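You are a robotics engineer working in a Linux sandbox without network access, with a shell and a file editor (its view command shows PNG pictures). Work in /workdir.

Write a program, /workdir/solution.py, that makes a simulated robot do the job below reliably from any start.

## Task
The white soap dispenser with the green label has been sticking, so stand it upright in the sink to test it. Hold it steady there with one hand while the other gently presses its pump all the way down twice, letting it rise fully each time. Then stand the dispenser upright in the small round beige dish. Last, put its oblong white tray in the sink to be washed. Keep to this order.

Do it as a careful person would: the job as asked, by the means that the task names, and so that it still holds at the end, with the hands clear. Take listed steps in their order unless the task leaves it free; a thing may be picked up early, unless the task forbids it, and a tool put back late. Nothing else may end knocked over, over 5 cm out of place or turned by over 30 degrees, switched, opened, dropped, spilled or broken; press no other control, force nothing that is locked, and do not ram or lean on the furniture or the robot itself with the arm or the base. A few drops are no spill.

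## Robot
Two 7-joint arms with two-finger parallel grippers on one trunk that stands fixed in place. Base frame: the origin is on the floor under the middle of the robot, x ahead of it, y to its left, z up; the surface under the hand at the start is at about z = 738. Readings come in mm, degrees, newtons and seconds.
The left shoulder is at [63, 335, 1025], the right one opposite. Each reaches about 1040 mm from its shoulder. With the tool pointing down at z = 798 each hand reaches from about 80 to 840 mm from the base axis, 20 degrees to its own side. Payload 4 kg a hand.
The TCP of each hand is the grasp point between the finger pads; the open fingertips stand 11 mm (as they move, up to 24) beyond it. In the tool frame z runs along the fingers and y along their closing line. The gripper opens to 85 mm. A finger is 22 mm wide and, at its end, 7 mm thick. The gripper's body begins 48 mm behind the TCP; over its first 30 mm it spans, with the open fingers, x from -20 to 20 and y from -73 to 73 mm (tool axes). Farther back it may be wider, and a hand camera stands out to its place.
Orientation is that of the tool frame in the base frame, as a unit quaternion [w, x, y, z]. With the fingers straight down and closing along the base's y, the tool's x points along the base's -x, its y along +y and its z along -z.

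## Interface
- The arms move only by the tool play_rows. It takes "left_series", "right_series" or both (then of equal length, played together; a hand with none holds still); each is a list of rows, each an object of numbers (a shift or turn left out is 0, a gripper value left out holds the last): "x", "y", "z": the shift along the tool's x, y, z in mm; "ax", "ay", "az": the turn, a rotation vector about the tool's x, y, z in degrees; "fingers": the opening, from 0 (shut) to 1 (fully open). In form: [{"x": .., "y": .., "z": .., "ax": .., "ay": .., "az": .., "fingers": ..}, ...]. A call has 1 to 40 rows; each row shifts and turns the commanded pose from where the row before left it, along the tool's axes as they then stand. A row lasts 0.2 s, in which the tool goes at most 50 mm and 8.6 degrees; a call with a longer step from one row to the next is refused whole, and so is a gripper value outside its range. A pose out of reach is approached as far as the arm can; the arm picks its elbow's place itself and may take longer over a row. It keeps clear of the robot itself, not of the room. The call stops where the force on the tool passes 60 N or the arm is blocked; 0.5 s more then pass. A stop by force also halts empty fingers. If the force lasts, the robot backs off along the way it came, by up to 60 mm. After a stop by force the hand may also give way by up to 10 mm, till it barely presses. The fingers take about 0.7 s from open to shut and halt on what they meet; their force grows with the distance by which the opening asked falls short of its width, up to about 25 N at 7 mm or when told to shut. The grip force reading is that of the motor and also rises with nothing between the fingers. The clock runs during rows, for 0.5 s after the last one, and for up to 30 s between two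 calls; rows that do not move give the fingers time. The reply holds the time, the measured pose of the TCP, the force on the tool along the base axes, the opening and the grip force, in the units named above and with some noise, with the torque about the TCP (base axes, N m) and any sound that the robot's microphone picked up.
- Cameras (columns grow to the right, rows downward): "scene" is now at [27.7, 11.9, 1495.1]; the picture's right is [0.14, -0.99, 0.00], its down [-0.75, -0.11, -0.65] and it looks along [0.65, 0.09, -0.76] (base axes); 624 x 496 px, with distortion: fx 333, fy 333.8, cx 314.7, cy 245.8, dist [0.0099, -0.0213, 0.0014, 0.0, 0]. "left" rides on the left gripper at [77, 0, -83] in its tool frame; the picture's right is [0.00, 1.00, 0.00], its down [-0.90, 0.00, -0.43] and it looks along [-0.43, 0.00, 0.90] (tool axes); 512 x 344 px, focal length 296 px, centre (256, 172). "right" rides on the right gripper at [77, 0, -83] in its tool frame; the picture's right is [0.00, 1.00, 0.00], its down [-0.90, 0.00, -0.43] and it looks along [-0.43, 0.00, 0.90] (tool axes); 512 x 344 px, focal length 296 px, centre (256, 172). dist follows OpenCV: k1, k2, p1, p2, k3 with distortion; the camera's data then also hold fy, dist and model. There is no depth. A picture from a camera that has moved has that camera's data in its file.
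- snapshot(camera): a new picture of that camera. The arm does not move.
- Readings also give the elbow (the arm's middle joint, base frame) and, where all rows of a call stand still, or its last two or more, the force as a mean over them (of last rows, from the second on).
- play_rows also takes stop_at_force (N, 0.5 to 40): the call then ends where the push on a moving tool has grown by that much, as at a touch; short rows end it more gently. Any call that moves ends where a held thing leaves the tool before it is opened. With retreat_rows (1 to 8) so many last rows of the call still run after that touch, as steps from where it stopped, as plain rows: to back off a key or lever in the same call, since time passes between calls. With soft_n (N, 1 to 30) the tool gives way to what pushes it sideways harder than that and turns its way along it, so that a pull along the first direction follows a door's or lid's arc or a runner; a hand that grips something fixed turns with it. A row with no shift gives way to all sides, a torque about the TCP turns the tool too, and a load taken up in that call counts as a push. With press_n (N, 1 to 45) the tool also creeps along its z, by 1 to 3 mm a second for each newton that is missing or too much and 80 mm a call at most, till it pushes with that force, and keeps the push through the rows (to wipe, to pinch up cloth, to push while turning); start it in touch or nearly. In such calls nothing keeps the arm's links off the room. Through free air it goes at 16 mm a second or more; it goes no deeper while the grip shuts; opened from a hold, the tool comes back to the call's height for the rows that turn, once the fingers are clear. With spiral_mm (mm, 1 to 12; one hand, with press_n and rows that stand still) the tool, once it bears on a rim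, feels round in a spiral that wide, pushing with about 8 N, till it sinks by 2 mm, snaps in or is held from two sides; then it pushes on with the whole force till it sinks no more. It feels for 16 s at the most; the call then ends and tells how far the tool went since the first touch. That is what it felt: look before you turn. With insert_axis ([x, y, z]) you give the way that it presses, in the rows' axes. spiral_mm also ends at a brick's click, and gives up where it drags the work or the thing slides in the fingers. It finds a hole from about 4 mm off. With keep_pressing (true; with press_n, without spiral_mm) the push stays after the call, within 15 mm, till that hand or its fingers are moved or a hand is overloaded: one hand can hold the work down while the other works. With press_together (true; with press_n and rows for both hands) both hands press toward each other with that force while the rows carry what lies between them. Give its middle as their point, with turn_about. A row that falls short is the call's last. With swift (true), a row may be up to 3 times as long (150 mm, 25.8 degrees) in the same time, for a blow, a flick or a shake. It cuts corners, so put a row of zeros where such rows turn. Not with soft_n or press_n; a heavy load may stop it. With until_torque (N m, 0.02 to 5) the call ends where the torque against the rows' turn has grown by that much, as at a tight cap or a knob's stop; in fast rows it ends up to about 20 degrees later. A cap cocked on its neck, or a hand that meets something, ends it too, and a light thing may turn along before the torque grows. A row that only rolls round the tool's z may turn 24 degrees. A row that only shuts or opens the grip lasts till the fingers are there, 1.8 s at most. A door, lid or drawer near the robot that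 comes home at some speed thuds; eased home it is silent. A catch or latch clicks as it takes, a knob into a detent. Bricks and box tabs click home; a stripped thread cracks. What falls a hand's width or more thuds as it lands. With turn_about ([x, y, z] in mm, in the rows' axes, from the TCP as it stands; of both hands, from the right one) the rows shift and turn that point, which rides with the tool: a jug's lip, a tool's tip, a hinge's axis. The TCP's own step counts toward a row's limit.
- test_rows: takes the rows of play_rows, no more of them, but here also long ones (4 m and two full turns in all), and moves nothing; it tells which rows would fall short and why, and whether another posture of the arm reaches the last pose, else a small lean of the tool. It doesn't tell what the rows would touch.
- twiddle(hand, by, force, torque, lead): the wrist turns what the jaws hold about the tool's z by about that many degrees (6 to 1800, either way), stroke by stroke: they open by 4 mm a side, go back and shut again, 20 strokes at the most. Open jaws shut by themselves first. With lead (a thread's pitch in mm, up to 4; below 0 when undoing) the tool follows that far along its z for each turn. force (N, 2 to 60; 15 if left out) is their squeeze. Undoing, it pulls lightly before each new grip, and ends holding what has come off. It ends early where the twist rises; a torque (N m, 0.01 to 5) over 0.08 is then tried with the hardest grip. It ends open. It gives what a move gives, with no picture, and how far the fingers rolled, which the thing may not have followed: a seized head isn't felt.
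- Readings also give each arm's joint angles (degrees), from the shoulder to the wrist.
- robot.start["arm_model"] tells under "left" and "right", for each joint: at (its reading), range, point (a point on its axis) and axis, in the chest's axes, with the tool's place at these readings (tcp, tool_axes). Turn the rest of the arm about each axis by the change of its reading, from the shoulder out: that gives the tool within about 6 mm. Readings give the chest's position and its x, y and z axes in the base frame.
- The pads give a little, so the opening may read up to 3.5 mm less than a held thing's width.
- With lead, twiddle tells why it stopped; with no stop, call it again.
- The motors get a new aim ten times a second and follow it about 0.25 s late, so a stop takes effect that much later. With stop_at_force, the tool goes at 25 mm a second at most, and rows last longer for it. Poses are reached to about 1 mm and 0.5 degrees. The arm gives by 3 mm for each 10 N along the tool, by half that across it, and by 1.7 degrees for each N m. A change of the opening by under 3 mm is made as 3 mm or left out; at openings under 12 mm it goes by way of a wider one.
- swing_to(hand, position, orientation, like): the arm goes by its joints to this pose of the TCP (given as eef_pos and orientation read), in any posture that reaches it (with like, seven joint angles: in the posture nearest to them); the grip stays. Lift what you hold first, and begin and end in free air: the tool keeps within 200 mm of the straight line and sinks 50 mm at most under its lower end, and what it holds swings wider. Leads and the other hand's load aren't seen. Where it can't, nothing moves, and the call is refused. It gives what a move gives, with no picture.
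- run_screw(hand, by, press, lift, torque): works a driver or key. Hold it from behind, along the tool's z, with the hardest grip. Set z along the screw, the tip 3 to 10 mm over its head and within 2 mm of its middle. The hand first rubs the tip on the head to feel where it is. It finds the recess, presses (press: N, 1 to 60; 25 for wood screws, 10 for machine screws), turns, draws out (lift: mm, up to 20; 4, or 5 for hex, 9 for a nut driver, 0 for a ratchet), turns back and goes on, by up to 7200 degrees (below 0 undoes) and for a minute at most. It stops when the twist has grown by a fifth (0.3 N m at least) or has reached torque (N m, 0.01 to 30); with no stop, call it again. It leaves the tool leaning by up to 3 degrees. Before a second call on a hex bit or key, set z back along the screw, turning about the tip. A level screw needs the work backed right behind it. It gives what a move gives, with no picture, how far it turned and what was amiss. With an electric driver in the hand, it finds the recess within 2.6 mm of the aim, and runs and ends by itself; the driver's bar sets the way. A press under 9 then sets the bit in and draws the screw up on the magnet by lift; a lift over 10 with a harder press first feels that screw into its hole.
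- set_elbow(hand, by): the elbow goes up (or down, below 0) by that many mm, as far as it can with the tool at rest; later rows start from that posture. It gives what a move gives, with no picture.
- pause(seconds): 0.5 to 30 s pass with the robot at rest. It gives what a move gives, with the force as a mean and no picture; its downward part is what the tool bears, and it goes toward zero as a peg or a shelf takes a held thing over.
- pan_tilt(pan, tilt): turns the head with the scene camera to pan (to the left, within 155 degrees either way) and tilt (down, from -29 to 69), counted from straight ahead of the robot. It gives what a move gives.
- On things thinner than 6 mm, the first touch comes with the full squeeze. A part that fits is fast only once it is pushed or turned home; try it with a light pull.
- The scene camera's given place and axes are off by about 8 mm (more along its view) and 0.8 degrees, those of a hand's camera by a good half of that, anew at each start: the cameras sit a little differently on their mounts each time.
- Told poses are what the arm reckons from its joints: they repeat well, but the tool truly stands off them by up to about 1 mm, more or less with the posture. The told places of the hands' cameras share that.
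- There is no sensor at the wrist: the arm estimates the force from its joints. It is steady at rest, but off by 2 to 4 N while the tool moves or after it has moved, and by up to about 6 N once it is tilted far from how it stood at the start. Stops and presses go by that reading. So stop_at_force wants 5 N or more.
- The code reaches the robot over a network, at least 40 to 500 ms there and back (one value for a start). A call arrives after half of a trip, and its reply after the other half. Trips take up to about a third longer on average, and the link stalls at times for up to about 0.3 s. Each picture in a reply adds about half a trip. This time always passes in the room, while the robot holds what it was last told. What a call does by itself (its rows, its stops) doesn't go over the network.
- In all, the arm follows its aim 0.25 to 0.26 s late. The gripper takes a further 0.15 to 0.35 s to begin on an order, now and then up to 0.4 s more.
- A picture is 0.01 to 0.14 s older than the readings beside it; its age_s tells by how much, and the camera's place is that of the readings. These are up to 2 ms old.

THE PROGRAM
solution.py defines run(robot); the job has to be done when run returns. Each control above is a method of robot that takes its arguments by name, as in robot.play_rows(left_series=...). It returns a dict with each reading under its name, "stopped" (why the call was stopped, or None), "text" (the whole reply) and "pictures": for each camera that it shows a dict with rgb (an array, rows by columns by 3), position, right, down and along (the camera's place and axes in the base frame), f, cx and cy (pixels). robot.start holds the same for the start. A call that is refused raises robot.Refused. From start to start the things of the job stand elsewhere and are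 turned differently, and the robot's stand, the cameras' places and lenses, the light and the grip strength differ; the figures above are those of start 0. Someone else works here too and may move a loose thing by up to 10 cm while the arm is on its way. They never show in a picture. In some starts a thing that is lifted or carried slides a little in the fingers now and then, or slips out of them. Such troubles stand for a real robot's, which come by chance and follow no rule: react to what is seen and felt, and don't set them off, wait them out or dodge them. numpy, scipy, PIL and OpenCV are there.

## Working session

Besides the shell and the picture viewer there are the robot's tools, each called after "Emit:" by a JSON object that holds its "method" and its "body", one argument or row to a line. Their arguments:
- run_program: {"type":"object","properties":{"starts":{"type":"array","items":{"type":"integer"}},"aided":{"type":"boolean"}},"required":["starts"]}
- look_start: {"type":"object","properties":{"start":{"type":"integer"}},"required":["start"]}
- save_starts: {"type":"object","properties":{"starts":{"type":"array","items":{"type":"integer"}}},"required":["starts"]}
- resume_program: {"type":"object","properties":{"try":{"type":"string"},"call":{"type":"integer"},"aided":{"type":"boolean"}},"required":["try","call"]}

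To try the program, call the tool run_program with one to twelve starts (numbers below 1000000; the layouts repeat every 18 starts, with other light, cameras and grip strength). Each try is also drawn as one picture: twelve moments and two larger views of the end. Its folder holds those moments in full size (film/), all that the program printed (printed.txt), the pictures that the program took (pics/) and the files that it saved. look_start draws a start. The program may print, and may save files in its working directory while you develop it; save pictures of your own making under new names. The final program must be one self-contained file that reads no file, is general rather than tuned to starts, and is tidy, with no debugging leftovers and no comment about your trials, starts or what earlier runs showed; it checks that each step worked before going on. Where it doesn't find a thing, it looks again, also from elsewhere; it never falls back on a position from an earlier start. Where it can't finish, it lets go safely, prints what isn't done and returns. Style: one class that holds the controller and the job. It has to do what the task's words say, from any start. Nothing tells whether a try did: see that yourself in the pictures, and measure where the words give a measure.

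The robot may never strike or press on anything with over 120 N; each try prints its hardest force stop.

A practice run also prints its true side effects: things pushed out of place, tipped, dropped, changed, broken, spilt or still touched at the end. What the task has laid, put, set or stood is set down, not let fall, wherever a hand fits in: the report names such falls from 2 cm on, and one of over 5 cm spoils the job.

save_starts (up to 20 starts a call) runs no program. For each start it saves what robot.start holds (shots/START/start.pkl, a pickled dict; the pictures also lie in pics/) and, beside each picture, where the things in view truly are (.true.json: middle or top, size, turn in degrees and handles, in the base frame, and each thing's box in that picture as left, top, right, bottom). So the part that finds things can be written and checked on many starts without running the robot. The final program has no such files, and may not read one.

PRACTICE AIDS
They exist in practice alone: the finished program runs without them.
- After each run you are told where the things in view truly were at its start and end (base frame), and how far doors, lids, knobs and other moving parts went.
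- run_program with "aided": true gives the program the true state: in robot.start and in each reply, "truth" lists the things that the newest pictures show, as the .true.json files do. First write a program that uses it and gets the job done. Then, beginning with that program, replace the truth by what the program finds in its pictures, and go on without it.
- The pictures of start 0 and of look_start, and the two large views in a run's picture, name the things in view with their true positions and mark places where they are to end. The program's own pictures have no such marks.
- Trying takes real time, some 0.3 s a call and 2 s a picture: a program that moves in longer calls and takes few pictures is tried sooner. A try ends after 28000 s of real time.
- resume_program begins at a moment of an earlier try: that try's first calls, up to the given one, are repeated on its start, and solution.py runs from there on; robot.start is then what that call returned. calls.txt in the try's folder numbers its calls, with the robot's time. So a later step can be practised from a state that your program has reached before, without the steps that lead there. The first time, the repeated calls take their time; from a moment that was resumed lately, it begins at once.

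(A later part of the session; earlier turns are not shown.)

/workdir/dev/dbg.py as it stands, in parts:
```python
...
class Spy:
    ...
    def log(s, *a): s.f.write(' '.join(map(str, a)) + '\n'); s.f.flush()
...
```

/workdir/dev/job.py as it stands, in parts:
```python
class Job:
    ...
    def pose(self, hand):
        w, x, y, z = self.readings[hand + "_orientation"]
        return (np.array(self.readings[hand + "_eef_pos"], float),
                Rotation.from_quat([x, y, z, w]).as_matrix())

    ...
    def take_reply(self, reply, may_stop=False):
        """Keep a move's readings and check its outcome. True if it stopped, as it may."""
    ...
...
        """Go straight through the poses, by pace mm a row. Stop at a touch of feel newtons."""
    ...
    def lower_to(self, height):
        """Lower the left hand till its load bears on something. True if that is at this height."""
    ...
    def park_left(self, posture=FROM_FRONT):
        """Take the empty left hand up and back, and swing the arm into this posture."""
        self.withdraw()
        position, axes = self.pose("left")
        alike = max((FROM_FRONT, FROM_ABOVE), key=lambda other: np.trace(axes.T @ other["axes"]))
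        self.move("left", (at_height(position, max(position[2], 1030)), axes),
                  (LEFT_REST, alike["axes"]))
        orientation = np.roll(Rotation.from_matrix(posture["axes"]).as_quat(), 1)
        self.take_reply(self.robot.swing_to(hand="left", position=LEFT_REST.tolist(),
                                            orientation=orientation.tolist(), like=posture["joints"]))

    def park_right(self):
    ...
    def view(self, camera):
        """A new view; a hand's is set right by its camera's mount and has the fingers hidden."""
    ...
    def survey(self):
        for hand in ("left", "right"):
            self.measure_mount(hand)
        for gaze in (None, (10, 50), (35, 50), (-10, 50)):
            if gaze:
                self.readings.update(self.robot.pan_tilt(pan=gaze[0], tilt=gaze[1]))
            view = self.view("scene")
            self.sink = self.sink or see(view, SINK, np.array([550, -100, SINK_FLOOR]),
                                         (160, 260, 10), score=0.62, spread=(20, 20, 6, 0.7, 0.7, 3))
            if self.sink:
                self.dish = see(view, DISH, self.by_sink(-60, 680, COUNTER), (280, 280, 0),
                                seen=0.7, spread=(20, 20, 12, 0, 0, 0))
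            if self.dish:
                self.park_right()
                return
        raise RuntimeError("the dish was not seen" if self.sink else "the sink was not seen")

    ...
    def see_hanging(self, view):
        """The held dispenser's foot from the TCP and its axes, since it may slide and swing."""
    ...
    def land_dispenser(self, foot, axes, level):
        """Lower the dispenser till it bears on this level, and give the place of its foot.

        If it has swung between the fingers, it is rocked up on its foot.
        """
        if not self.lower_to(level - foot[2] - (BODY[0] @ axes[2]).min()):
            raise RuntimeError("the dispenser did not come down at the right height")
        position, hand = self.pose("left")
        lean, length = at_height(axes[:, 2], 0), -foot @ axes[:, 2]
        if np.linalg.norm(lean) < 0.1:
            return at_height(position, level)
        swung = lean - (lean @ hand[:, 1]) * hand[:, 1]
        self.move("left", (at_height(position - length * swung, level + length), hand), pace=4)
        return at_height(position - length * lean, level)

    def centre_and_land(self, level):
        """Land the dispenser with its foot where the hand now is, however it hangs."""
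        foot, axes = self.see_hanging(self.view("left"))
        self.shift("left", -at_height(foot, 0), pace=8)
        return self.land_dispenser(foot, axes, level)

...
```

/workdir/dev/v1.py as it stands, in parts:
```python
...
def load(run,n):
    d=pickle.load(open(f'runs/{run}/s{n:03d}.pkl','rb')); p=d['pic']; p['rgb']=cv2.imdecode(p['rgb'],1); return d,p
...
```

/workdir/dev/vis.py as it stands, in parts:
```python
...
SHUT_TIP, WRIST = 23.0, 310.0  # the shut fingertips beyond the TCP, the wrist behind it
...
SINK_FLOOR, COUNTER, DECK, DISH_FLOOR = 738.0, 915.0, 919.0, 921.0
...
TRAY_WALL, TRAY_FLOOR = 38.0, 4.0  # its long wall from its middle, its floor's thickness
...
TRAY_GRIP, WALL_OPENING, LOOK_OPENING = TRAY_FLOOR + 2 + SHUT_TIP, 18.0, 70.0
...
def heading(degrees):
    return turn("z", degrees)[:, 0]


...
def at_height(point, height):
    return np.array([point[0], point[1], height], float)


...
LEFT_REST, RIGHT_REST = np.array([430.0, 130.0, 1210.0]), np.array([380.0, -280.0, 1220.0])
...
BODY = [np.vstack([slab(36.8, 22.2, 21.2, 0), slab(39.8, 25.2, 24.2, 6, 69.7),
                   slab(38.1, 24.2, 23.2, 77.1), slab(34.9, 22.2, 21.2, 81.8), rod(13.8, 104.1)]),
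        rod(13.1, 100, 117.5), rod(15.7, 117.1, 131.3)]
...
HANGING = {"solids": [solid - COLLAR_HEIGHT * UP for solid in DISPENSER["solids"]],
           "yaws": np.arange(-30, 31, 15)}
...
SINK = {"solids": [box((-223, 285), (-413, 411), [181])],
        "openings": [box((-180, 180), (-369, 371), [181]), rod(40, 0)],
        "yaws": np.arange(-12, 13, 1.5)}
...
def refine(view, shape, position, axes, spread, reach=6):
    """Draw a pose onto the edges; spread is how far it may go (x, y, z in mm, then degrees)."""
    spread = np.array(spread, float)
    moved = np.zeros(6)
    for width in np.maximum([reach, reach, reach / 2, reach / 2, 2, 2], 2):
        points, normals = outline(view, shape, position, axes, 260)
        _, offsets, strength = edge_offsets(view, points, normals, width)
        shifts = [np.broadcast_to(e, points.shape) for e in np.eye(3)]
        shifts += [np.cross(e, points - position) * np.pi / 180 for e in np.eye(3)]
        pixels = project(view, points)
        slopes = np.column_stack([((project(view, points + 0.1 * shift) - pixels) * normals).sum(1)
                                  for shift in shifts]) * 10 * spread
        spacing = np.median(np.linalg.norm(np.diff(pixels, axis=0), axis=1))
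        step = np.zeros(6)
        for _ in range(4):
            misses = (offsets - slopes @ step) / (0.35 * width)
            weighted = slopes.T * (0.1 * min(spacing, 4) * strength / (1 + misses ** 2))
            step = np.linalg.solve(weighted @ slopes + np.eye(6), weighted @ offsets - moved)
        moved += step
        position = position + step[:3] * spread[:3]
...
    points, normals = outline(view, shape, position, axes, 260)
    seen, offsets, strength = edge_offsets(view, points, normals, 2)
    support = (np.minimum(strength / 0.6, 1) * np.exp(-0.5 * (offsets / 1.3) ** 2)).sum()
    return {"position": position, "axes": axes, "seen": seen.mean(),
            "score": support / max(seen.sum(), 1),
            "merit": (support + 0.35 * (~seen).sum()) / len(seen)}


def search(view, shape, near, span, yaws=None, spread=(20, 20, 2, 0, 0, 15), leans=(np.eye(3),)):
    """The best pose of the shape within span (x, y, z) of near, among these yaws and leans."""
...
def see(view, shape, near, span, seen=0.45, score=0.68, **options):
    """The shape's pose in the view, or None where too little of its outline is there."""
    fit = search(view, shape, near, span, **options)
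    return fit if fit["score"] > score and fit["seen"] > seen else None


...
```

View /workdir/runs/032_start26/film.png

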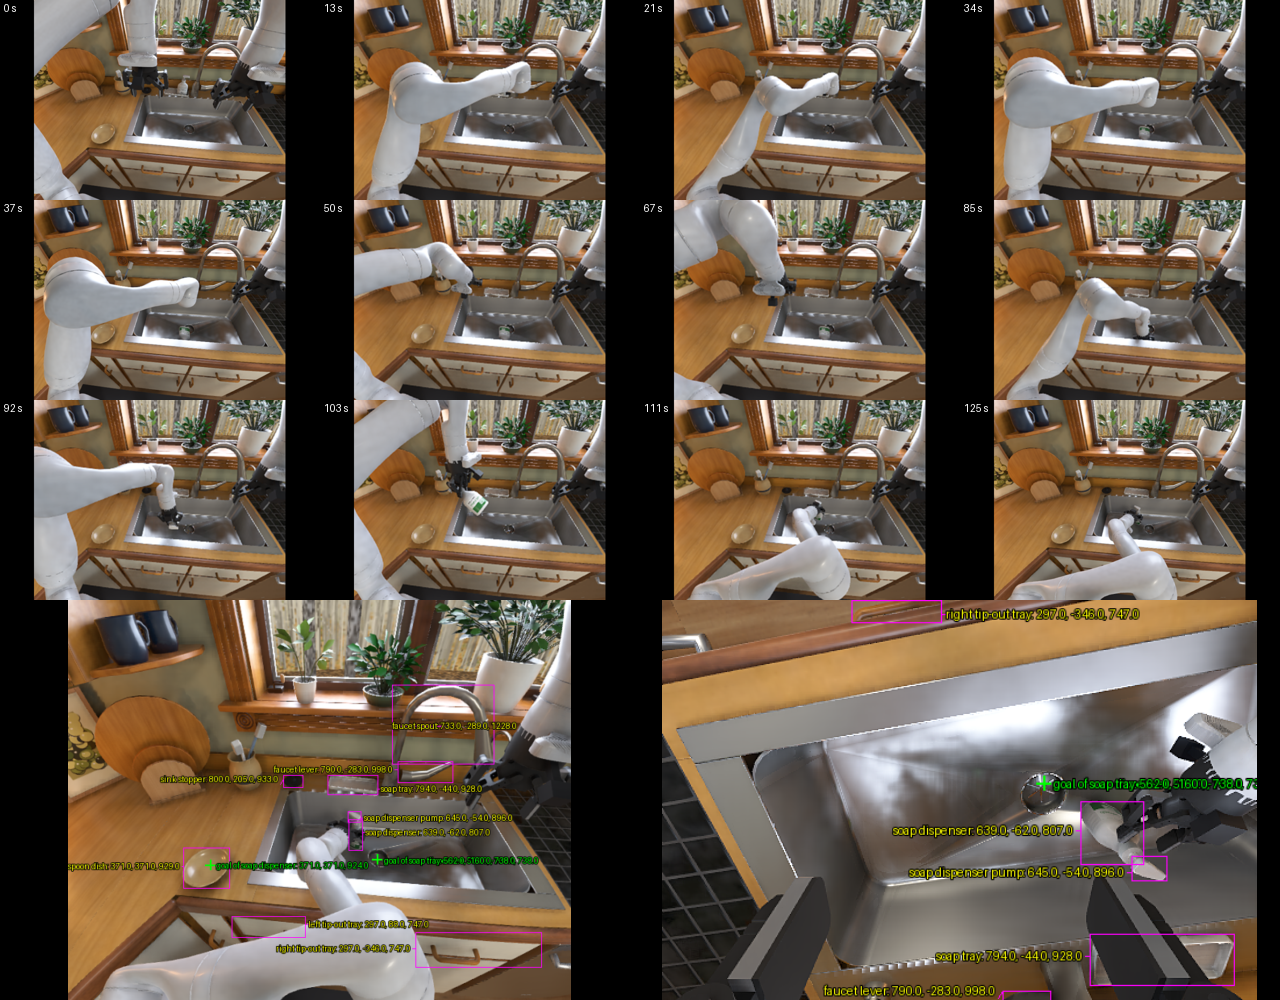

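```bash
cd /workdir; python3 - <<'E'
import glob,re,ast
n=0
for f in sorted(glob.glob('runs/0*_start*/log.txt')):
    if not 15<=int(f[5:8])<=27: continue
    n+=1; prev=None; out=[]
    for l in open(f):
        if 'INJECTED' in l: break
        m=re.search(r'^(\d+) \w+ l \d+ [\d.]+ (\[.*?\]) .* q (\[.*?\])',l)
        if m:
            q=ast.literal_eval(m[3])
            if prev and (q[5]<0)!=(prev[5]<0): out.append((m[1],m[2],prev,q))
            prev=q
    for o in out: print(f[5:-8],*o)
print(n)
E
```

```text
015_start14 17 [643.5, -46.8, 910.9] [34, 36, 11, 77, 56, 22, 107] [84, 66, 73, 108, 42, -30, 82]
015_start14 71 [508.8, 399.9, 1099.6] [85, 66, 73, 109, 40, -30, 84] [46, 5, 30, 110, 48, 56, 90]
015_start15 17 [646.0, -54.1, 911.4] [37, 36, 16, 76, 51, 22, 110] [85, 66, 72, 106, 42, -26, 80]
015_start15 79 [515.9, 291.3, 1101.2] [84, 66, 71, 106, 41, -26, 82] [58, 7, 30, 107, 46, 58, 89]
016_start14 29 [643.5, -47.0, 911.7] [34, 35, 12, 79, 57, 20, 107] [84, 66, 73, 108, 41, -29, 82]
016_start14 83 [506.8, 398.6, 1099.8] [84, 66, 72, 108, 40, -29, 84] [49, 4, 34, 110, 49, 56, 89]
017_start39 17 [637.7, -47.6, 910.8] [36, 35, 14, 78, 54, 20, 108] [85, 66, 74, 109, 41, -29, 82]
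017_start39 72 [401.1, 302.4, 1098.9] [85, 67, 74, 109, 41, -30, 82] [69, 8, 32, 106, 39, 83, 64]
017_start42 29 [630.5, -59.4, 911.6] [38, 34, 18, 80, 53, 19, 108] [87, 67, 74, 108, 43, -28, 78]
017_start42 85 [505.1, 475.9, 1100.4] [87, 67, 73, 108, 42, -27, 79] [49, 4, 47, 111, 47, 49, 96]
020_start42 17 [629.8, -57.6, 910.4] [38, 36, 16, 77, 51, 20, 110] [87, 67, 74, 108, 42, -28, 79]
020_start42 25 [591.6, -64.0, 879.2] [92, 72, 75, 115, 35, -32, 81] [89, 63, 55, 94, 33, 19, 75]
020_start42 71 [594.0, -47.2, 880.6] [83, 66, 53, 90, 34, 17, 75] [91, 69, 72, 115, 31, -30, 88]
020_start42 77 [506.1, 476.8, 1098.3] [86, 64, 69, 108, 37, -24, 87] [60, 5, 60, 112, 46, 47, 98]
020_start9 92 [627.1, -37.4, 879.7] [75, 63, 43, 87, 57, 20, 58] [88, 78, 81, 112, 40, -40, 72]
022_start9 19 [665.0, -47.9, 909.4] [30, 35, 4, 77, 63, 24, 103] [71, 56, 58, 108, 33, -37, 111]
022_start9 79 [436.8, 368.7, 1098.7] [71, 57, 58, 108, 32, -37, 111] [45, 3, 16, 111, 47, 73, 73]
55
```

```bash
cd /workdir; python3 - <<'E'
s=open('dev/job.py').read()
a=s.index('        if not self.lower_to(level - foot[2]'); b=s.index('    def centre_and_land')
s=s[:a]+'''        for _ in range(4):
            if not self.lower_to(level - foot[2] - (BODY[0] @ axes[2]).min()):
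                raise RuntimeError("the dispenser did not come down at the right height")
            position, hand = self.pose("left")
            lean, length = at_height(axes[:, 2], 0), -foot @ axes[:, 2]
            swung = lean - (lean @ hand[:, 1]) * hand[:, 1]
            if np.linalg.norm(swung) < 0.1:
                break
            self.move("left", (at_height(position - length * swung, level + length), hand), pace=4)
            foot, axes = self.see_hanging(self.view("left"))
        position = at_height(self.pose("left")[0], level)
        return position if axes[2, 2] > 0.995 else position + at_height(foot, 0)

'''+s[b:]
open('dev/job.py','w').write(s)
E
cat dev/vis.py dev/job.py > /tmp/final.py; awk 'length>100{print FILENAME": "FNR": "length": "$0}' dev/vis.py dev/job.py; python3 -m pyflakes /tmp/final.py 2>&1 | head; for n in $(grep -oE '^[A-Z_, ]+ =' dev/vis.py | tr -d '=,' ); do c=$(grep -c "\b$n\b" /tmp/final.py); [ $c -lt 2 ] && echo unused $n; done; grep -n '"rgb"' /tmp/final.py
```

```text
dev/vis.py: 292: 101:     fits = [refine(view, shape, place, axes, spread, slack + 3) for _, place, axes in candidates[:8]]
dev/job.py: 83: 101:         """The way of the left fingers in the sink, turned a little to the left (1) or right (-1)."""
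dev/job.py: 111: 101:             count = int(1 + max(np.linalg.norm(goal - position) / pace, np.linalg.norm(twist) / 7.5))
dev/job.py: 168: 102:                                             orientation=orientation.tolist(), like=posture["joints"]))
dev/job.py: 209: 101:                                          (160, 260, 10), score=0.62, spread=(20, 20, 6, 0.7, 0.7, 3))
dev/job.py: 339: 101:         fits = [see(view, HANGING, near, (3, 3, 18), seen=0.2, score=0.6, spread=(4, 4, 6, 6, 6, 10),
dev/job.py: 550: 101:         tip = at_height(tray["position"] - TRAY_WALL * heading(azimuth), DECK + TRAY_GRIP - SHUT_TIP)
python3.13: No module named pyflakes
147:    light = np.sqrt(cv2.GaussianBlur(picture["rgb"].astype(np.float32), (0, 0), 0.9) + 8)
155:    return {"origin": origin, "axes": axes, "edges": np.array(edges), "rgb": picture["rgb"],
```

```bash
cd /workdir; python3 - <<'E'
s=open('dev/job.py').read()
def rep(a,b):
    global s
    assert s.count(a)==1,(s.count(a),a); s=s.replace(a,b)
rep('"""The way of the left fingers in the sink, turned a little to the left (1) or right (-1)."""','"""The way of the left fingers in the sink, turned a little left (1) or right (-1)."""')
rep('''            count = int(1 + max(np.linalg.norm(goal - position) / pace, np.linalg.norm(twist) / 7.5))
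            for _ in range(count):
                values = [*axes.T @ (goal - position) / count, *twist / count]
''','''            shift = goal - position
            count = int(1 + max(np.linalg.norm(shift) / pace, np.linalg.norm(twist) / 7.5))
            for _ in range(count):
                values = [*axes.T @ shift / count, *twist / count]
''')
rep('''        orientation = np.roll(Rotation.from_matrix(posture["axes"]).as_quat(), 1)
        self.take_reply(self.robot.swing_to(hand="left", position=LEFT_REST.tolist(),
                                            orientation=orientation.tolist(), like=posture["joints"]))
''','''        orientation = np.roll(Rotation.from_matrix(posture["axes"]).as_quat(), 1).tolist()
        self.take_reply(self.robot.swing_to(hand="left", position=LEFT_REST.tolist(),
                                            orientation=orientation, like=posture["joints"]))
''')
rep('''            self.sink = self.sink or see(view, SINK, np.array([550, -100, SINK_FLOOR]),
                                         (160, 260, 10), score=0.62, spread=(20, 20, 6, 0.7, 0.7, 3))
''','''            if not self.sink:
                self.sink = see(view, SINK, np.array([550, -100, SINK_FLOOR]), (160, 260, 10),
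                                score=0.62, spread=(20, 20, 6, 0.7, 0.7, 3))
''')
rep('''        fits = [see(view, HANGING, near, (3, 3, 18), seen=0.2, score=0.6, spread=(4, 4, 6, 6, 6, 10),
                    leans=''','''        fits = [see(view, HANGING, near, (3, 3, 18), seen=0.2, score=0.6,
                    spread=(4, 4, 6, 6, 6, 10),
                    leans=''')
rep('''        tip = at_height(tray["position"] - TRAY_WALL * heading(azimuth), DECK + TRAY_GRIP - SHUT_TIP)
''','''        wall = tray["position"] - TRAY_WALL * heading(azimuth)
        tip = at_height(wall, DECK + TRAY_GRIP - SHUT_TIP)
''')
open('dev/job.py','w').write(s)
s=open('dev/vis.py').read()
rep('''    fits = [refine(view, shape, place, axes, spread, slack + 3) for _, place, axes in candidates[:8]]''','''    fits = [refine(view, shape, *pose, spread, slack + 3) for _, *pose in candidates[:8]]''')
rep('''"edges": np.array(edges), "rgb": picture["rgb"],''','''"edges": np.array(edges),''')
open('dev/vis.py','w').write(s)
E
python3 - <<'E'
import glob,pickle,numpy as np,os
for r in sorted(glob.glob('/workdir/runs/0*_start*')):
    k=int(os.path.basename(r)[:3])
    if not 15<=k<=27 or k in (18,19,21,23,24,25): continue
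    fs=sorted(glob.glob(r+'/s*.pkl')); T=[pickle.load(open(f,'rb')) for f in fs]; out=[]
    for name in ('soap dispenser','spoon dish','soap tray'):
        prev=None
        for f,d in zip(fs,T):
            t=d['truth'].get(name)
            if not t: continue
            c=np.array(t['centre'])
            if prev is not None and np.linalg.norm((c-prev)[:2])>15 and abs(c[2]-prev[2])<4 and d['read']['left_finger_gap']>35: out.append((name,f[-7:-4],(c-prev).round().tolist()))
            prev=c
    if out: print(r[14:],out)
E
grep -h -o "Trying to.*" runs/01[5-7]_*/printed.txt runs/02[02]_*/printed.txt | sort | uniq -c | sort -rn | head -20
```

```text
015_start11 [('soap dispenser', '019', [9.0, -31.0, 0.0])]
016_start14 [('soap tray', '103', [11.0, -59.0, 0.0])]
017_start36 [('soap tray', '090', [13.0, -28.0, 0.0])]
017_start37 [('soap tray', '088', [10.0, -55.0, 0.0])]
017_start41 [('soap tray', '099', [6.0, -57.0, 0.0])]
020_start37 [('soap tray', '023', [-8.0, 19.0, 0.0])]
026_start18 [('soap dispenser', '081', [2.0, 57.0, 0.0])]
026_start21 [('soap dispenser', '133', [35.0, 66.0, 2.0])]
      7 Trying to press the pump twice: the right hand fell short of its goal.
      6 Trying to stand the dispenser in the sink: the dispenser was not seen in the fingers.
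      6 Trying to put the tray in the sink: the left hand fell short of its goal.
      5 Trying to stand the dispenser in the dish: the dispenser was not seen in the fingers.
      4 Trying to stand the dispenser in the dish: the dispenser was not seen standing anywhere.
      4 Trying to put the tray in the sink: the tray is no longer where it was seen.
      4 Trying to press the pump twice: the pump's head was not seen.
      3 Trying to stand the dispenser in the sink: the dispenser slid down in the fingers.
      2 Trying to take the right hand clear: the right hand fell short of its goal.
      2 Trying to take the left hand clear: the left hand fell short of its goal.
      2 Trying to stand the dispenser in the dish: the dispenser slid down in the fingers.
      2 Trying to press the pump twice: the pump was not seen to rise fully.
      2 Trying to press the pump twice: the dispenser is no longer where it was seen.
      1 Trying to stand the dispenser in the sink: the dispenser slipped out of the fingers.
      1 Trying to stand the dispenser in the dish: the dispenser slipped out of the fingers.
      1 Trying to stand the dispenser in the dish: the dispenser is not standing where it was set down.
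      1 Trying to stand the dispenser in the dish: the dispenser did not come down at the right height.
      1 Trying to put the tray in the sink: the tray slipped out of the fingers.
```

```bash
cd /workdir; wc -l dev/vis.py dev/job.py dev/dbg.py; cat dev/vis.py
```

```text
  306 dev/vis.py
  599 dev/job.py
   37 dev/dbg.py
  942 total
"""Test the soap dispenser in the sink, stand it in the dish and put its tray in the sink.

Things are found by matching their outlines to the edges in a picture. Lengths are in mm, angles
in degrees; a pose is a position and a matrix whose columns are its axes, in the base frame.
"""

import cv2
import numpy as np
from scipy.spatial.transform import Rotation

UP = np.array([0.0, 0.0, 1.0])

# The robot
FULL_OPENING = 85.0
SHUT_TIP, WRIST = 23.0, 310.0  # the shut fingertips beyond the TCP, the wrist behind it
LEFT_SHOULDER, WRIST_REACH = np.array([63.0, 335.0, 1025.0]), 730.0
CAMERA_PLACE = np.array([77.0, 0.0, -83.0])
CAMERA_AXES = np.array([[0, 1, 0], [-0.9024, 0, -0.431], [-0.431, 0, 0.9024]]).T

# Heights in the kitchen, and sizes of the things
SINK_FLOOR, COUNTER, DECK, DISH_FLOOR = 738.0, 915.0, 919.0, 921.0
PUMP_TOP, PUMP_STROKE, HALF_DEPTH = 165.0, 13.0, 25.0
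TRAY_WALL, TRAY_FLOOR = 38.0, 4.0  # its long wall from its middle, its floor's thickness

# Grips and ways; the heights are those of the TCP
COLLAR_HEIGHT, COLLAR_PITCH, COLLAR_OPENING = 118.0, 30.0, 58.0
COLLAR_STATIONS = ((110, 100), (60, 55), (39, 22))  # back and up from the collar, far to near
DISH_LOOKS = ((130, 65, -20), (270, 60, -40), (230, 100, -10), (180, -20, 10))  # back, right, turn
TRAY_GRIP, WALL_OPENING, LOOK_OPENING = TRAY_FLOOR + 2 + SHUT_TIP, 18.0, 70.0
PUMP_TOUCH = SINK_FLOOR + PUMP_TOP + SHUT_TIP + 0.7
OVER_PUMP, CARRY_HEIGHT = PUMP_TOUCH + 35, 1100.0


def turn(axis, degrees):
    return Rotation.from_euler(axis, degrees, degrees=True).as_matrix()


def spin(vector):
    return Rotation.from_rotvec(vector, degrees=True).as_matrix()


def heading(degrees):
    return turn("z", degrees)[:, 0]


def yaw_of(axes):
    return np.degrees(np.arctan2(axes[1, 0], axes[0, 0]))


def wrap(degrees, period=360):
    return (degrees + period / 2) % period - period / 2


def aim(azimuth, pitch):
    """Tool axes with the fingers toward an azimuth and pitched down, the camera beneath them."""
    return turn("z", azimuth) @ turn("y", 90 + pitch)


def pinch(azimuth, tilt, lean):
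    """Tool axes that close along an azimuth, with the wrist tilted back and leant to the left."""
    return turn("z", azimuth) @ turn("y", -tilt) @ aim(-90, 90 - lean)


def apart(a, b):
    return np.linalg.norm((a - b)[:2])


def bearing(point):
    """The azimuth of a point from the left shoulder."""
    return yaw_of((point - LEFT_SHOULDER)[:, None])


def in_reach(position, axes, margin=0):
    return np.linalg.norm(position - WRIST * axes[:, 2] - LEFT_SHOULDER) < WRIST_REACH - margin


def at_height(point, height):
    return np.array([point[0], point[1], height], float)


def station(index, collar, axes):
    """A pose on the hand's way to the dispenser's collar."""
    back, up = COLLAR_STATIONS[index]
    return collar - back * np.cross(axes[:, 1], UP) + up * UP, axes


# Where the hands rest, and the left arm's postures there for a grip from the front or from above
LEFT_REST, RIGHT_REST = np.array([430.0, 130.0, 1210.0]), np.array([380.0, -280.0, 1220.0])
FROM_FRONT = {"axes": aim(0, 60), "joints": [36, 0, -4, 85, 20, 70, 137]}
FROM_ABOVE = {"axes": pinch(0, 10, 0), "joints": [55, 12, 40, 68, -10, 96, -110]}


# Shapes: convex solids and flat openings, in mm, standing on their origin.

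def slab(half_x, half_y, radius, *heights, shift=0.0):
    """Points round a rectangle with rounded corners, at each of the heights."""
    angles = np.radians(np.arange(7.5, 360, 15))
    x = shift + np.sign(np.cos(angles)) * (half_x - radius) + radius * np.cos(angles)
    y = np.sign(np.sin(angles)) * (half_y - radius) + radius * np.sin(angles)
    return np.vstack([np.column_stack([x, y, np.full(len(x), z)]) for z in heights])


def rod(radius, *heights, shift=0.0):
    return slab(radius, radius, radius, *heights, shift=shift)


def box(xs, ys, zs):
    return np.array([[x, y, z] for x in xs for y in ys for z in zs], float)


BODY = [np.vstack([slab(36.8, 22.2, 21.2, 0), slab(39.8, 25.2, 24.2, 6, 69.7),
                   slab(38.1, 24.2, 23.2, 77.1), slab(34.9, 22.2, 21.2, 81.8), rod(13.8, 104.1)]),
        rod(13.1, 100, 117.5), rod(15.7, 117.1, 131.3)]
PUMP = {"solids": [np.vstack([slab(11.3, 10.6, 6, 153.9, 164),
                              slab(3, 4.9, 2, 153.9, 164, shift=35.5)])]}
DISPENSER = {"solids": BODY + PUMP["solids"] + [rod(4.3, 131, 154)], "yaws": np.arange(0, 360, 20)}
HANGING = {"solids": [solid - COLLAR_HEIGHT * UP for solid in DISPENSER["solids"]],
           "yaws": np.arange(-30, 31, 15)}
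TRAY = {"solids": [np.vstack([slab(98, 37, 8, 0), slab(100.5, 40, 10, 6, 18.5)])],
        "openings": [slab(96.5, 36, 6, 18)], "yaws": np.arange(0, 180, 3)}
DISH = {"solids": [rod(62.5, 26.5)], "yaws": [0]}
SINK = {"solids": [box((-223, 285), (-413, 411), [181])],
        "openings": [box((-180, 180), (-369, 371), [181]), rod(40, 0)],
        "yaws": np.arange(-12, 13, 1.5)}
PADS = {"solids": [box([11], (44.5 * s, 49.9 * s), (-26.9, 7.7)) for s in (1, -1)],
        "openings": [box((-9.6, 11), (42.5 * s, 44.5 * s), (-27, 9.1)) for s in (1, -1)],
        "yaws": [0]}


def fingers(gap):
    """Solids that cover a gripper's fingers at this opening, in the tool frame."""
    tip = 11 + 57 * (np.sqrt(1 - ((gap / 2 - 5) / 57) ** 2) - 0.753)
    y = gap / 2
    return [solid * [1, side, 1] for side in (1, -1) for solid in (
        np.vstack([box((-12, 12), (y - 1, y + 8), [tip + 1]),
                   box((-12, 12), (y - 1, y + 16), (tip - 38, tip - 12))]),
        np.vstack([box((-14, 14), (y - 1, y + 28), [tip - 34]), box((-20, 20), (10, 75), [-55])]))]


# Outline matching

DIRECTIONS = 16


def make_view(picture, origin, axes):
    """A picture with its camera and its edge strength for each outward direction."""
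    light = np.sqrt(cv2.GaussianBlur(picture["rgb"].astype(np.float32), (0, 0), 0.9) + 8)
    gx, gy = (cv2.Sobel(light, cv2.CV_32F, *d, scale=1 / 8) for d in ((1, 0), (0, 1)))
    size = gx * gx + gy * gy + 1e-4
    edges = []
    for angle in np.arange(DIRECTIONS) * 2 * np.pi / DIRECTIONS:
        fall = -(gx * float(np.cos(angle)) + gy * float(np.sin(angle)))
        fall *= (fall * fall / size) ** 2
        edges.append(np.maximum(fall[..., 2], 0.5 * np.abs(fall).max(axis=2)))
    return {"origin": origin, "axes": axes, "edges": np.array(edges),
            "focal": np.array([picture["f"], picture.get("fy", picture["f"])]),
            "centre": np.array([picture["cx"], picture["cy"]]) - 0.5,
            "dist": picture.get("dist"), "hidden": np.zeros(light.shape[:2], np.uint8)}


def project(view, points):
    local = (points - view["origin"]) @ view["axes"]
    flat = local[..., :2] / np.maximum(local[..., 2:], 5)
    if view["dist"] is not None:
        square = np.minimum((flat * flat).sum(-1, keepdims=True), 2.5)
        flat = flat * (1 + view["dist"][0] * square + view["dist"][1] * square ** 2)
    return flat * view["focal"] + view["centre"]


def hide(view, solids, position, axes):
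    """Mark what these solids cover in the view as not seen."""
    for solid in solids:
        pixels = project(view, solid @ axes.T + position).round().astype(np.int32)
        cover = cv2.fillConvexPoly(np.zeros_like(view["hidden"]), cv2.convexHull(pixels), 1)
        view["hidden"] |= cv2.dilate(cover, np.ones((7, 7), np.uint8))


def outline(view, shape, position, axes, count=160):
    """Points on the shape's outline as the view sees it, and their outward image normals."""
    solids = len(shape["solids"])
    loops = []
    for part in shape["solids"] + shape.get("openings", []):
        points = part @ axes.T + position
        pixels = project(view, points).astype(np.float32)
        order = cv2.convexHull(pixels, returnPoints=False)[:, 0]
        order = np.append(order, order[0])
        sides = np.diff(pixels[order], axis=0)
        lengths = np.linalg.norm(sides, axis=1) + 1e-6
        loops.append((points[order], pixels[order], sides[:, ::-1] * [1, -1] / lengths[:, None],
                      np.append(0, np.cumsum(lengths))))
    spacing = sum(loop[3][-1] for loop in loops) / count
    found, normals = [], []
    for index, (corners, _, outward, way) in enumerate(loops):
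        at = np.arange(spacing / 2, way[-1], spacing)
        points = np.column_stack([np.interp(at, way, corners[:, k]) for k in range(3)])
        free = np.ones(len(at), bool)
        for other, (_, rim, out, _) in enumerate(loops[:solids]):
            if index < solids and other != index:
                offsets = project(view, points)[:, None] - rim[:-1]
                free &= (offsets * out).sum(-1).max(axis=1) > 1
        found.append(points[free])
        normals.append(outward[np.searchsorted(way, at) - 1][free] * (1 if index < solids else -1))
    return np.vstack(found), np.vstack(normals)


def direction_of(normals):
    angles = np.arctan2(normals[:, 1], normals[:, 0])
    return np.round(angles / (2 * np.pi) * DIRECTIONS).astype(int) % DIRECTIONS


def sharpness(edges):
    return edges / (edges + 0.12)


def edge_offsets(view, points, normals, reach):
    """For each outline point: seen or not, pixels to its edge along the normal, its strength."""
    steps = np.arange(-reach - 0.5, reach + 0.6, 0.5)
    pixels = project(view, points)
    height, width = view["hidden"].shape
    seen = ((pixels > 2) & (pixels < [width - 3, height - 3])).all(axis=1)
    seen[seen] = view["hidden"][tuple(pixels[seen].round().astype(int).T[::-1])] == 0
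    line = (pixels[:, None] + steps[:, None] * normals[:, None]).clip(0, [width - 1, height - 1])
    line[..., 1] += height * direction_of(normals)[:, None]
    profile = cv2.remap(view["edges"].reshape(-1, width), line.astype(np.float32), None,
                        cv2.INTER_LINEAR)
    before, here, after = profile[:, :-2], profile[:, 1:-1], profile[:, 2:]
    merit = sharpness(here) * (here >= np.maximum(before, after))
    merit *= np.exp(-0.5 * (steps[1:-1] / reach) ** 2)
    best = np.arange(len(points)), merit.argmax(axis=1)
    fine = (after - before)[best] / (2 * (2 * here - before - after)[best] + 1e-6)
    offsets = steps[1:-1][best[1]] + 0.5 * fine.clip(-0.5, 0.5)
    return seen, offsets, sharpness(here[best]) * (merit[best] > 0) * seen


def refine(view, shape, position, axes, spread, reach=6):
    """Draw a pose onto the edges; spread is how far it may go (x, y, z in mm, then degrees)."""
    spread = np.array(spread, float)
    moved = np.zeros(6)
    for width in np.maximum([reach, reach, reach / 2, reach / 2, 2, 2], 2):
        points, normals = outline(view, shape, position, axes, 260)
        _, offsets, strength = edge_offsets(view, points, normals, width)
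        shifts = [np.broadcast_to(e, points.shape) for e in np.eye(3)]
        shifts += [np.cross(e, points - position) * np.pi / 180 for e in np.eye(3)]
        pixels = project(view, points)
        slopes = np.column_stack([((project(view, points + 0.1 * shift) - pixels) * normals).sum(1)
                                  for shift in shifts]) * 10 * spread
        spacing = np.median(np.linalg.norm(np.diff(pixels, axis=0), axis=1))
        step = np.zeros(6)
        for _ in range(4):
            misses = (offsets - slopes @ step) / (0.35 * width)
            weighted = slopes.T * (0.1 * min(spacing, 4) * strength / (1 + misses ** 2))
            step = np.linalg.solve(weighted @ slopes + np.eye(6), weighted @ offsets - moved)
        moved += step
        position = position + step[:3] * spread[:3]
        axes = spin(step[3:] * spread[3:]) @ axes
    points, normals = outline(view, shape, position, axes, 260)
    seen, offsets, strength = edge_offsets(view, points, normals, 2)
    support = (np.minimum(strength / 0.6, 1) * np.exp(-0.5 * (offsets / 1.3) ** 2)).sum()
    return {"position": position, "axes": axes, "seen": seen.mean(),
            "score": support / max(seen.sum(), 1),
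            "merit": (support + 0.35 * (~seen).sum()) / len(seen)}


def search(view, shape, near, span, yaws=None, spread=(20, 20, 2, 0, 0, 15), leans=(np.eye(3),)):
    """The best pose of the shape within span (x, y, z) of near, among these yaws and leans."""
    turns = [lean @ turn("z", yaw) for lean in leans
             for yaw in (shape["yaws"] if yaws is None else yaws)]
    pixel = np.linalg.norm(near - view["origin"]) / view["focal"][0]
    step = max(3.0, 3 * pixel)
    slack = int(np.ceil(0.6 * step / pixel))
    kernel = np.ones((2 * slack + 1,) * 2, np.uint8)
    scores = np.array([cv2.dilate(sharpness(e), kernel) for e in view["edges"]])
    scores[:, view["hidden"] > 0] = 0.3
    scores = np.pad(scores, ((0, 0), (1, 1), (1, 1)), constant_values=0.3)
    limit = np.array(scores.shape[:0:-1]) - 1
    grid = box(*(np.arange(-(s // step), s // step + 1) * step for s in span))
    tiles = np.unique(np.round(grid / (30 * step)), axis=0, return_inverse=True)[1].ravel()
    candidates = []
    for tile in range(tiles.max() + 1):
        places = near + grid[tiles == tile]
        anchor = places.mean(axis=0)
        for axes in turns:
            points, normals = outline(view, shape, anchor, axes, 110)
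            pixels = project(view, places[:, None] + (points - anchor)) + 1.5
            u, v = pixels.clip(0, limit).astype(int).transpose(2, 0, 1)
            means = scores[direction_of(normals), v, u].mean(axis=1)
            for _ in range(2):
                best = means.argmax()
                candidates.append((means[best], places[best], axes))
                means[np.linalg.norm(places - places[best], axis=1) < 2.5 * step] = 0
    candidates.sort(key=lambda candidate: -candidate[0])
    fits = [refine(view, shape, *pose, spread, slack + 3) for _, *pose in candidates[:8]]
    return max(fits, key=lambda fit: fit["merit"])


def see(view, shape, near, span, seen=0.45, score=0.68, **options):
    """The shape's pose in the view, or None where too little of its outline is there."""
    fit = search(view, shape, near, span, **options)
    return fit if fit["score"] > score and fit["seen"] > seen else None


def see_fallen(view, near, span, azimuths=range(0, 360, 5), dips=(0,), **options):
    """The pose of the dispenser's collar, if it lies on either flat side near there."""
    leans = [turn("z", azimuth) @ turn("y", 90 + dip) for azimuth in azimuths for dip in dips]
    return see(view, HANGING, near, span, yaws=(90, -90), spread=(20, 20, 5, 3, 3, 10), leans=leans,
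               **options)
```

```bash
cd /workdir; sed -n 1,320p dev/job.py
```

```text
class Job:
    """The controller and the job. A step that goes wrong raises RuntimeError and is tried anew."""

    def __init__(self, robot):
        self.robot = robot
        self.readings = dict(robot.start)
        self.mounts = {}
        self.sink = self.dish = self.pump = None
        self.dispenser = None  # its pose while it stands
        self.grip = None  # its axes in the tool frame while it is held
        self.held = None
        self.strokes = self.bumps = 0

    def run(self):
        steps = [("find the sink and the dish", self.survey),
                 ("stand the dispenser in the sink", self.stand_in_sink),
                 ("press the pump twice", self.test_pump),
                 ("stand the dispenser in the dish", self.stand_in_dish),
                 ("put the tray in the sink", self.put_tray_in_sink),
                 ("take the left hand clear", self.park_left)]
        for index, (name, step) in enumerate(steps):
            if not self.attempt(name, step, tries=10):
                self.let_go_safely()
                print("Not done: " + "; ".join(name for name, _ in steps[index:]) + ".")
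                return
        print("The job is done.")

    def attempt(self, name, step, tries):
        for _ in range(tries):
            try:
                step()
                return True
            except (RuntimeError, self.robot.Refused) as trouble:
                print(f"Trying to {name}: {trouble}.")
            if self.bumps > 2:
                break
        return False

    def let_go_safely(self):
        self.attempt("take the right hand clear", self.park_right, tries=2)
        self.attempt("set down what is held", self.unload, tries=2)
        self.attempt("take the left hand clear", self.withdraw, tries=2)

    def unload(self):
        """Lower what is still held onto the sink's floor, by touch alone."""
        if self.held:
            spot, axes = self.sink_pose()
            self.travel(spot + 55 * UP, axes, pace=22)
            self.lower_to(spot[2])
            self.held = None

    # Moving

    def pose(self, hand):
        w, x, y, z = self.readings[hand + "_orientation"]
        return (np.array(self.readings[hand + "_eef_pos"], float),
                Rotation.from_quat([x, y, z, w]).as_matrix())

    def height(self, hand):
        return self.readings[hand + "_eef_pos"][2]

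    def gap(self, hand):
        return self.readings[hand + "_finger_gap"]

    @property
    def facing(self):
        return yaw_of(self.sink["axes"])

    def by_sink(self, x, y, height):
        """The point that lies so far behind and left of the drain, at this height."""
        return at_height(self.sink["position"] + turn("z", self.facing) @ [x, y, 0], height)

    def sink_pose(self):
        """The left hand's pose when what it holds rests on the sink's floor."""
        if self.held == "tray":
            return self.by_sink(-35, 155, SINK_FLOOR + TRAY_GRIP), pinch(self.facing, 7, 5)
        azimuth = self.azimuth_in_sink(-np.sign(self.grip[1, 0]))
        return self.by_sink(85, 100, SINK_FLOOR + COLLAR_HEIGHT), aim(azimuth, COLLAR_PITCH)

    def azimuth_in_sink(self, side):
        """The way of the left fingers in the sink, turned a little left (1) or right (-1)."""
        return self.facing - 15 + 10 * side

    def take_reply(self, reply, may_stop=False):
        """Keep a move's readings and check its outcome. True if it stopped, as it may."""
        self.readings.update(reply)
        if self.held and self.gap("left") < 2:
            lost, self.held = self.held, None
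            raise RuntimeError(f"the {lost} slipped out of the fingers")
        if reply["stopped"] and not may_stop:
            self.bumps += 1
            raise RuntimeError(reply["stopped"])
        return bool(reply["stopped"])

    def play(self, hand, rows, **options):
        """Play the rows. True if they ended at a touch that was asked for."""
        for first in range(0, len(rows), 40):
            reply = self.robot.play_rows(**{hand + "_series": rows[first:first + 40]}, **options)
            if self.take_reply(reply, may_stop="stop_at_force" in options):
                return True
        return False

    def move(self, hand, *poses, pace=35, opening=None, feel=None):
        """Go straight through the poses, by pace mm a row. Stop at a touch of feel newtons."""
        position, axes = self.pose(hand)
        rows = []
        for goal, goal_axes in poses:
            twist = Rotation.from_matrix(axes.T @ goal_axes).as_rotvec(degrees=True)
            shift = goal - position
            count = int(1 + max(np.linalg.norm(shift) / pace, np.linalg.norm(twist) / 7.5))
            for _ in range(count):
                values = [*axes.T @ shift / count, *twist / count]
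                rows.append(dict(zip(("x", "y", "z", "ax", "ay", "az"), map(float, values))))
                axes = axes @ spin(twist / count)
            position = goal
        if opening is not None:
            rows[0]["fingers"] = opening / FULL_OPENING
        touched = self.play(hand, rows, **({"stop_at_force": feel} if feel else {}))
        if not touched and np.linalg.norm(self.pose(hand)[0] - position) > 10:
            raise RuntimeError(f"the {hand} hand fell short of its goal")

    def shift(self, hand, by, **options):
        position, axes = self.pose(hand)
        self.move(hand, (position + by, axes), **options)

    def travel(self, goal, axes, **options):
        """Take the left hand up over the things, across and down to a pose."""
        position, now = self.pose("left")
        level = CARRY_HEIGHT if apart(position, goal) > 30 else goal[2]
        over = [at_height(end, max(end[2], level)) for end in (position, goal)]
        self.move("left", (over[0], now), (over[1], axes), (goal, axes), **options)

    def set_fingers(self, hand, opening):
        self.play(hand, [{"fingers": opening / FULL_OPENING}])

    def lower_to(self, height):
        """Lower the left hand till its load bears on something. True if that is at this height."""
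        for _ in range(4):
            before = self.height("left")
            self.shift("left", (height - 10 - before) * UP, pace=3, feel=6)
            if self.height("left") < height + 3 or self.height("left") > before - 2:
                break
        return -5 < self.height("left") - height < 12

    def withdraw(self):
        """Open the empty left hand and back it away from what it held."""
        position, axes = self.pose("left")
        from_above = axes[2, 2] < -0.7
        if self.held or position[2] > (1020 if from_above else 1120):
            return
        if from_above:
            self.set_fingers("left", WALL_OPENING)
            self.shift("left", -70 * axes[:, 2], pace=15)
        else:
            self.set_fingers("left", COLLAR_OPENING)
            self.move("left", *(station(k, position, axes) for k in (2, 1)), pace=15)

    def park_left(self, posture=FROM_FRONT):
        """Take the empty left hand up and back, and swing the arm into this posture."""
        self.withdraw()
        position, axes = self.pose("left")
        alike = max((FROM_FRONT, FROM_ABOVE), key=lambda other: np.trace(axes.T @ other["axes"]))
        self.move("left", (at_height(position, max(position[2], 1030)), axes),
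                  (LEFT_REST, alike["axes"]))
        orientation = np.roll(Rotation.from_matrix(posture["axes"]).as_quat(), 1).tolist()
        self.take_reply(self.robot.swing_to(hand="left", position=LEFT_REST.tolist(),
                                            orientation=orientation, like=posture["joints"]))

    def park_right(self):
        position, axes = self.pose("right")
        if position[2] < 1090:
            self.move("right", (at_height(position, max(position[2], OVER_PUMP)), axes),
                      (self.by_sink(10, 20, 1100), axes), pace=20)
        self.move("right", (RIGHT_REST, aim(-10, 90)))

    # Seeing

    def view(self, camera):
        """A new view; a hand's is set right by its camera's mount and has the fingers hidden."""
        picture = self.robot.snapshot(camera=camera)["pictures"][camera]
        origin = np.array(picture["position"], float)
        axes = np.column_stack([picture[name] for name in ("right", "down", "along")])
        if camera == "scene":
            return make_view(picture, origin, axes)
        tool_axes = axes @ CAMERA_AXES.T
        tool = origin - tool_axes @ CAMERA_PLACE
        place, mount = self.mounts[camera]
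        view = make_view(picture, tool + tool_axes @ place, tool_axes @ mount)
        hide(view, fingers(self.gap(camera)), tool, tool_axes)
        return view

    def measure_mount(self, hand):
        """Find how a hand's camera truly sits from where it sees the open finger pads."""
        picture = self.robot.snapshot(camera=hand)["pictures"][hand]
        pads = see(make_view(picture, CAMERA_PLACE, CAMERA_AXES), PADS, np.zeros(3), (12, 12, 12),
                   spread=(4, 4, 4, 0.5, 0.5, 0.5))
        shift, axes = (pads["position"], pads["axes"]) if pads else (np.zeros(3), np.eye(3))
        self.mounts[hand] = axes.T @ (CAMERA_PLACE - shift), axes.T @ CAMERA_AXES

    def survey(self):
        for hand in ("left", "right"):
            self.measure_mount(hand)
        for gaze in (None, (10, 50), (35, 50), (-10, 50)):
            if gaze:
                self.readings.update(self.robot.pan_tilt(pan=gaze[0], tilt=gaze[1]))
            view = self.view("scene")
            if not self.sink:
                self.sink = see(view, SINK, np.array([550, -100, SINK_FLOOR]), (160, 260, 10),
                                score=0.62, spread=(20, 20, 6, 0.7, 0.7, 3))
            if self.sink:
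                self.dish = see(view, DISH, self.by_sink(-60, 680, COUNTER), (280, 280, 0),
                                seen=0.7, spread=(20, 20, 12, 0, 0, 0))
            if self.dish:
                self.park_right()
                return
        raise RuntimeError("the dish was not seen" if self.sink else "the sink was not seen")

    # Taking the dispenser

    def find_dispenser(self):
        """Look over the deck, the sink and the counter; stand the dispenser up if it has fallen."""
        deck = (self.by_sink(235, 190, DECK + TRAY_FLOOR), (60, 260, 0))
        basin = (self.by_sink(0, 120, SINK_FLOOR), (150, 240, 0))
        counter = (self.by_sink(-50, 640, COUNTER + 2), (240, 240, 0))
        looks = [(deck, self.by_sink(30, 180, 1130), aim(self.facing, 45)),
                 (basin, self.by_sink(-40, 160, 1100), aim(self.facing, 85)),
                 (counter, self.by_sink(-110, 370, 1220), aim(self.facing + 70, 75)),
                 (deck, self.by_sink(30, 270, 1150), aim(self.facing - 10, 45)),
                 (basin, self.by_sink(0, 230, 1060), aim(self.facing - 10, 75)),
                 (counter, self.by_sink(-140, 460, 1200), aim(self.facing + 50, 70))]
        if self.grip is not None:
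            below = self.pose("left")[0] - 200 * UP
            looks.sort(key=lambda look: np.linalg.norm(look[0][0] - below))
        self.park_left()
        for (near, span), position, axes in looks:
            self.travel(position, axes)
            view = self.view("left")
            self.dispenser = see(view, DISPENSER, near, span, seen=0.6)
            if not self.dispenser and near[2] < DECK:
                fallen = see_fallen(view, near + HALF_DEPTH * UP, span)
                if fallen:
                    self.take_fallen(fallen)
                    self.stand_in_sink()
            if self.dispenser:
                return
        raise RuntimeError("the dispenser was not seen anywhere")

    def see_dispenser(self, view, span):
        fit = see(view, DISPENSER, self.dispenser["position"], (span, span, 3), score=0.6)
        self.dispenser = fit or self.dispenser
        return bool(fit)

    def collar_pose(self, pumping=False):
        """The grip on the collar, from a side that suits the arm.

        For lifting, the nozzle lies across a finger, which catches it in a slip. For pumping, it
        points past the fingertips, or the finger would cut the stroke short.
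        """
        foot, nozzle = self.dispenser["position"], yaw_of(self.dispenser["axes"])
        if foot[2] < COUNTER - 50:
            side = np.sign(wrap(nozzle - self.azimuth_in_sink(0)))
            azimuth = self.azimuth_in_sink(side if pumping else -side)
        elif apart(foot, self.dish["position"]) < 170:
            azimuth = self.azimuth_to_dish()
        else:
            azimuth = self.facing
        widest = 72 if pumping else 125
        azimuth = nozzle + np.clip(wrap(azimuth - nozzle), -widest, widest)
        return foot + COLLAR_HEIGHT * UP, aim(azimuth, COLLAR_PITCH)

    def take_dispenser(self, pumping=False):
        """Close in on the collar, looking again at each station on the way, and grip it."""
        index = len(COLLAR_STATIONS) - 1
        if not self.dispenser or np.linalg.norm(self.pose("left")[0] - self.collar_pose()[0]) > 55:
            self.find_dispenser()
            index = 0
        for _ in range(10):
            collar, axes = self.collar_pose(pumping)
            self.move("left", station(index, collar, axes), pace=20, opening=COLLAR_OPENING)
            view = self.view("left")
            if not self.see_dispenser(view, 25) and not self.see_dispenser(view, 110):
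                self.dispenser = None
                raise RuntimeError("the dispenser is no longer where it was seen")
            if apart(self.dispenser["position"], collar) > 10:
                self.move("left", *(station(k, collar, axes) for k in range(index, -1, -1)))
                index = 0
            elif index < len(COLLAR_STATIONS) - 1:
                index += 1
            else:
                break
        else:
            raise RuntimeError("the dispenser does not stay in one place")
        self.move("left", (self.collar_pose()[0], axes), pace=10)
        self.grip_collar(axes.T @ self.dispenser["axes"])

    def grip_collar(self, grip):
        self.set_fingers("left", 0)
        if not 27 < self.gap("left") < 34:
            self.dispenser = None
            self.set_fingers("left", COLLAR_OPENING)
            raise RuntimeError("the fingers did not close on the dispenser's collar")
        self.held, self.grip = "dispenser", grip

    def take_fallen(self, fallen):
        """Grip the lying dispenser's collar from above, and lift it to the hand's rest.

        The hand rolls at its rest, the way that its last joint allows, and goes down at a slant,
        which keeps the wrist off the wall cabinets and the sink's sides.
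        """
        collar, azimuth = fallen["position"], yaw_of(fallen["axes"][:, 2:])
        slant = (LEFT_REST - collar) / max(apart(LEFT_REST, collar), 200)
        roll = np.clip((azimuth - bearing(collar)) % 360, 10, 350)
        axes = spin(12 * np.cross(UP, slant)) @ aim(bearing(collar) + roll, 90)
        if not in_reach(collar, axes):
            raise RuntimeError("the dispenser has fallen out of reach")
        way = [(LEFT_REST, aim(bearing(LEFT_REST) + part, 90)) for part in np.linspace(30, roll, 4)]
        way += [(at_height(collar + back * slant, height), axes)
                for back, height in ((200, 1050), (100, 990), (0, collar[2] + 50))]
```

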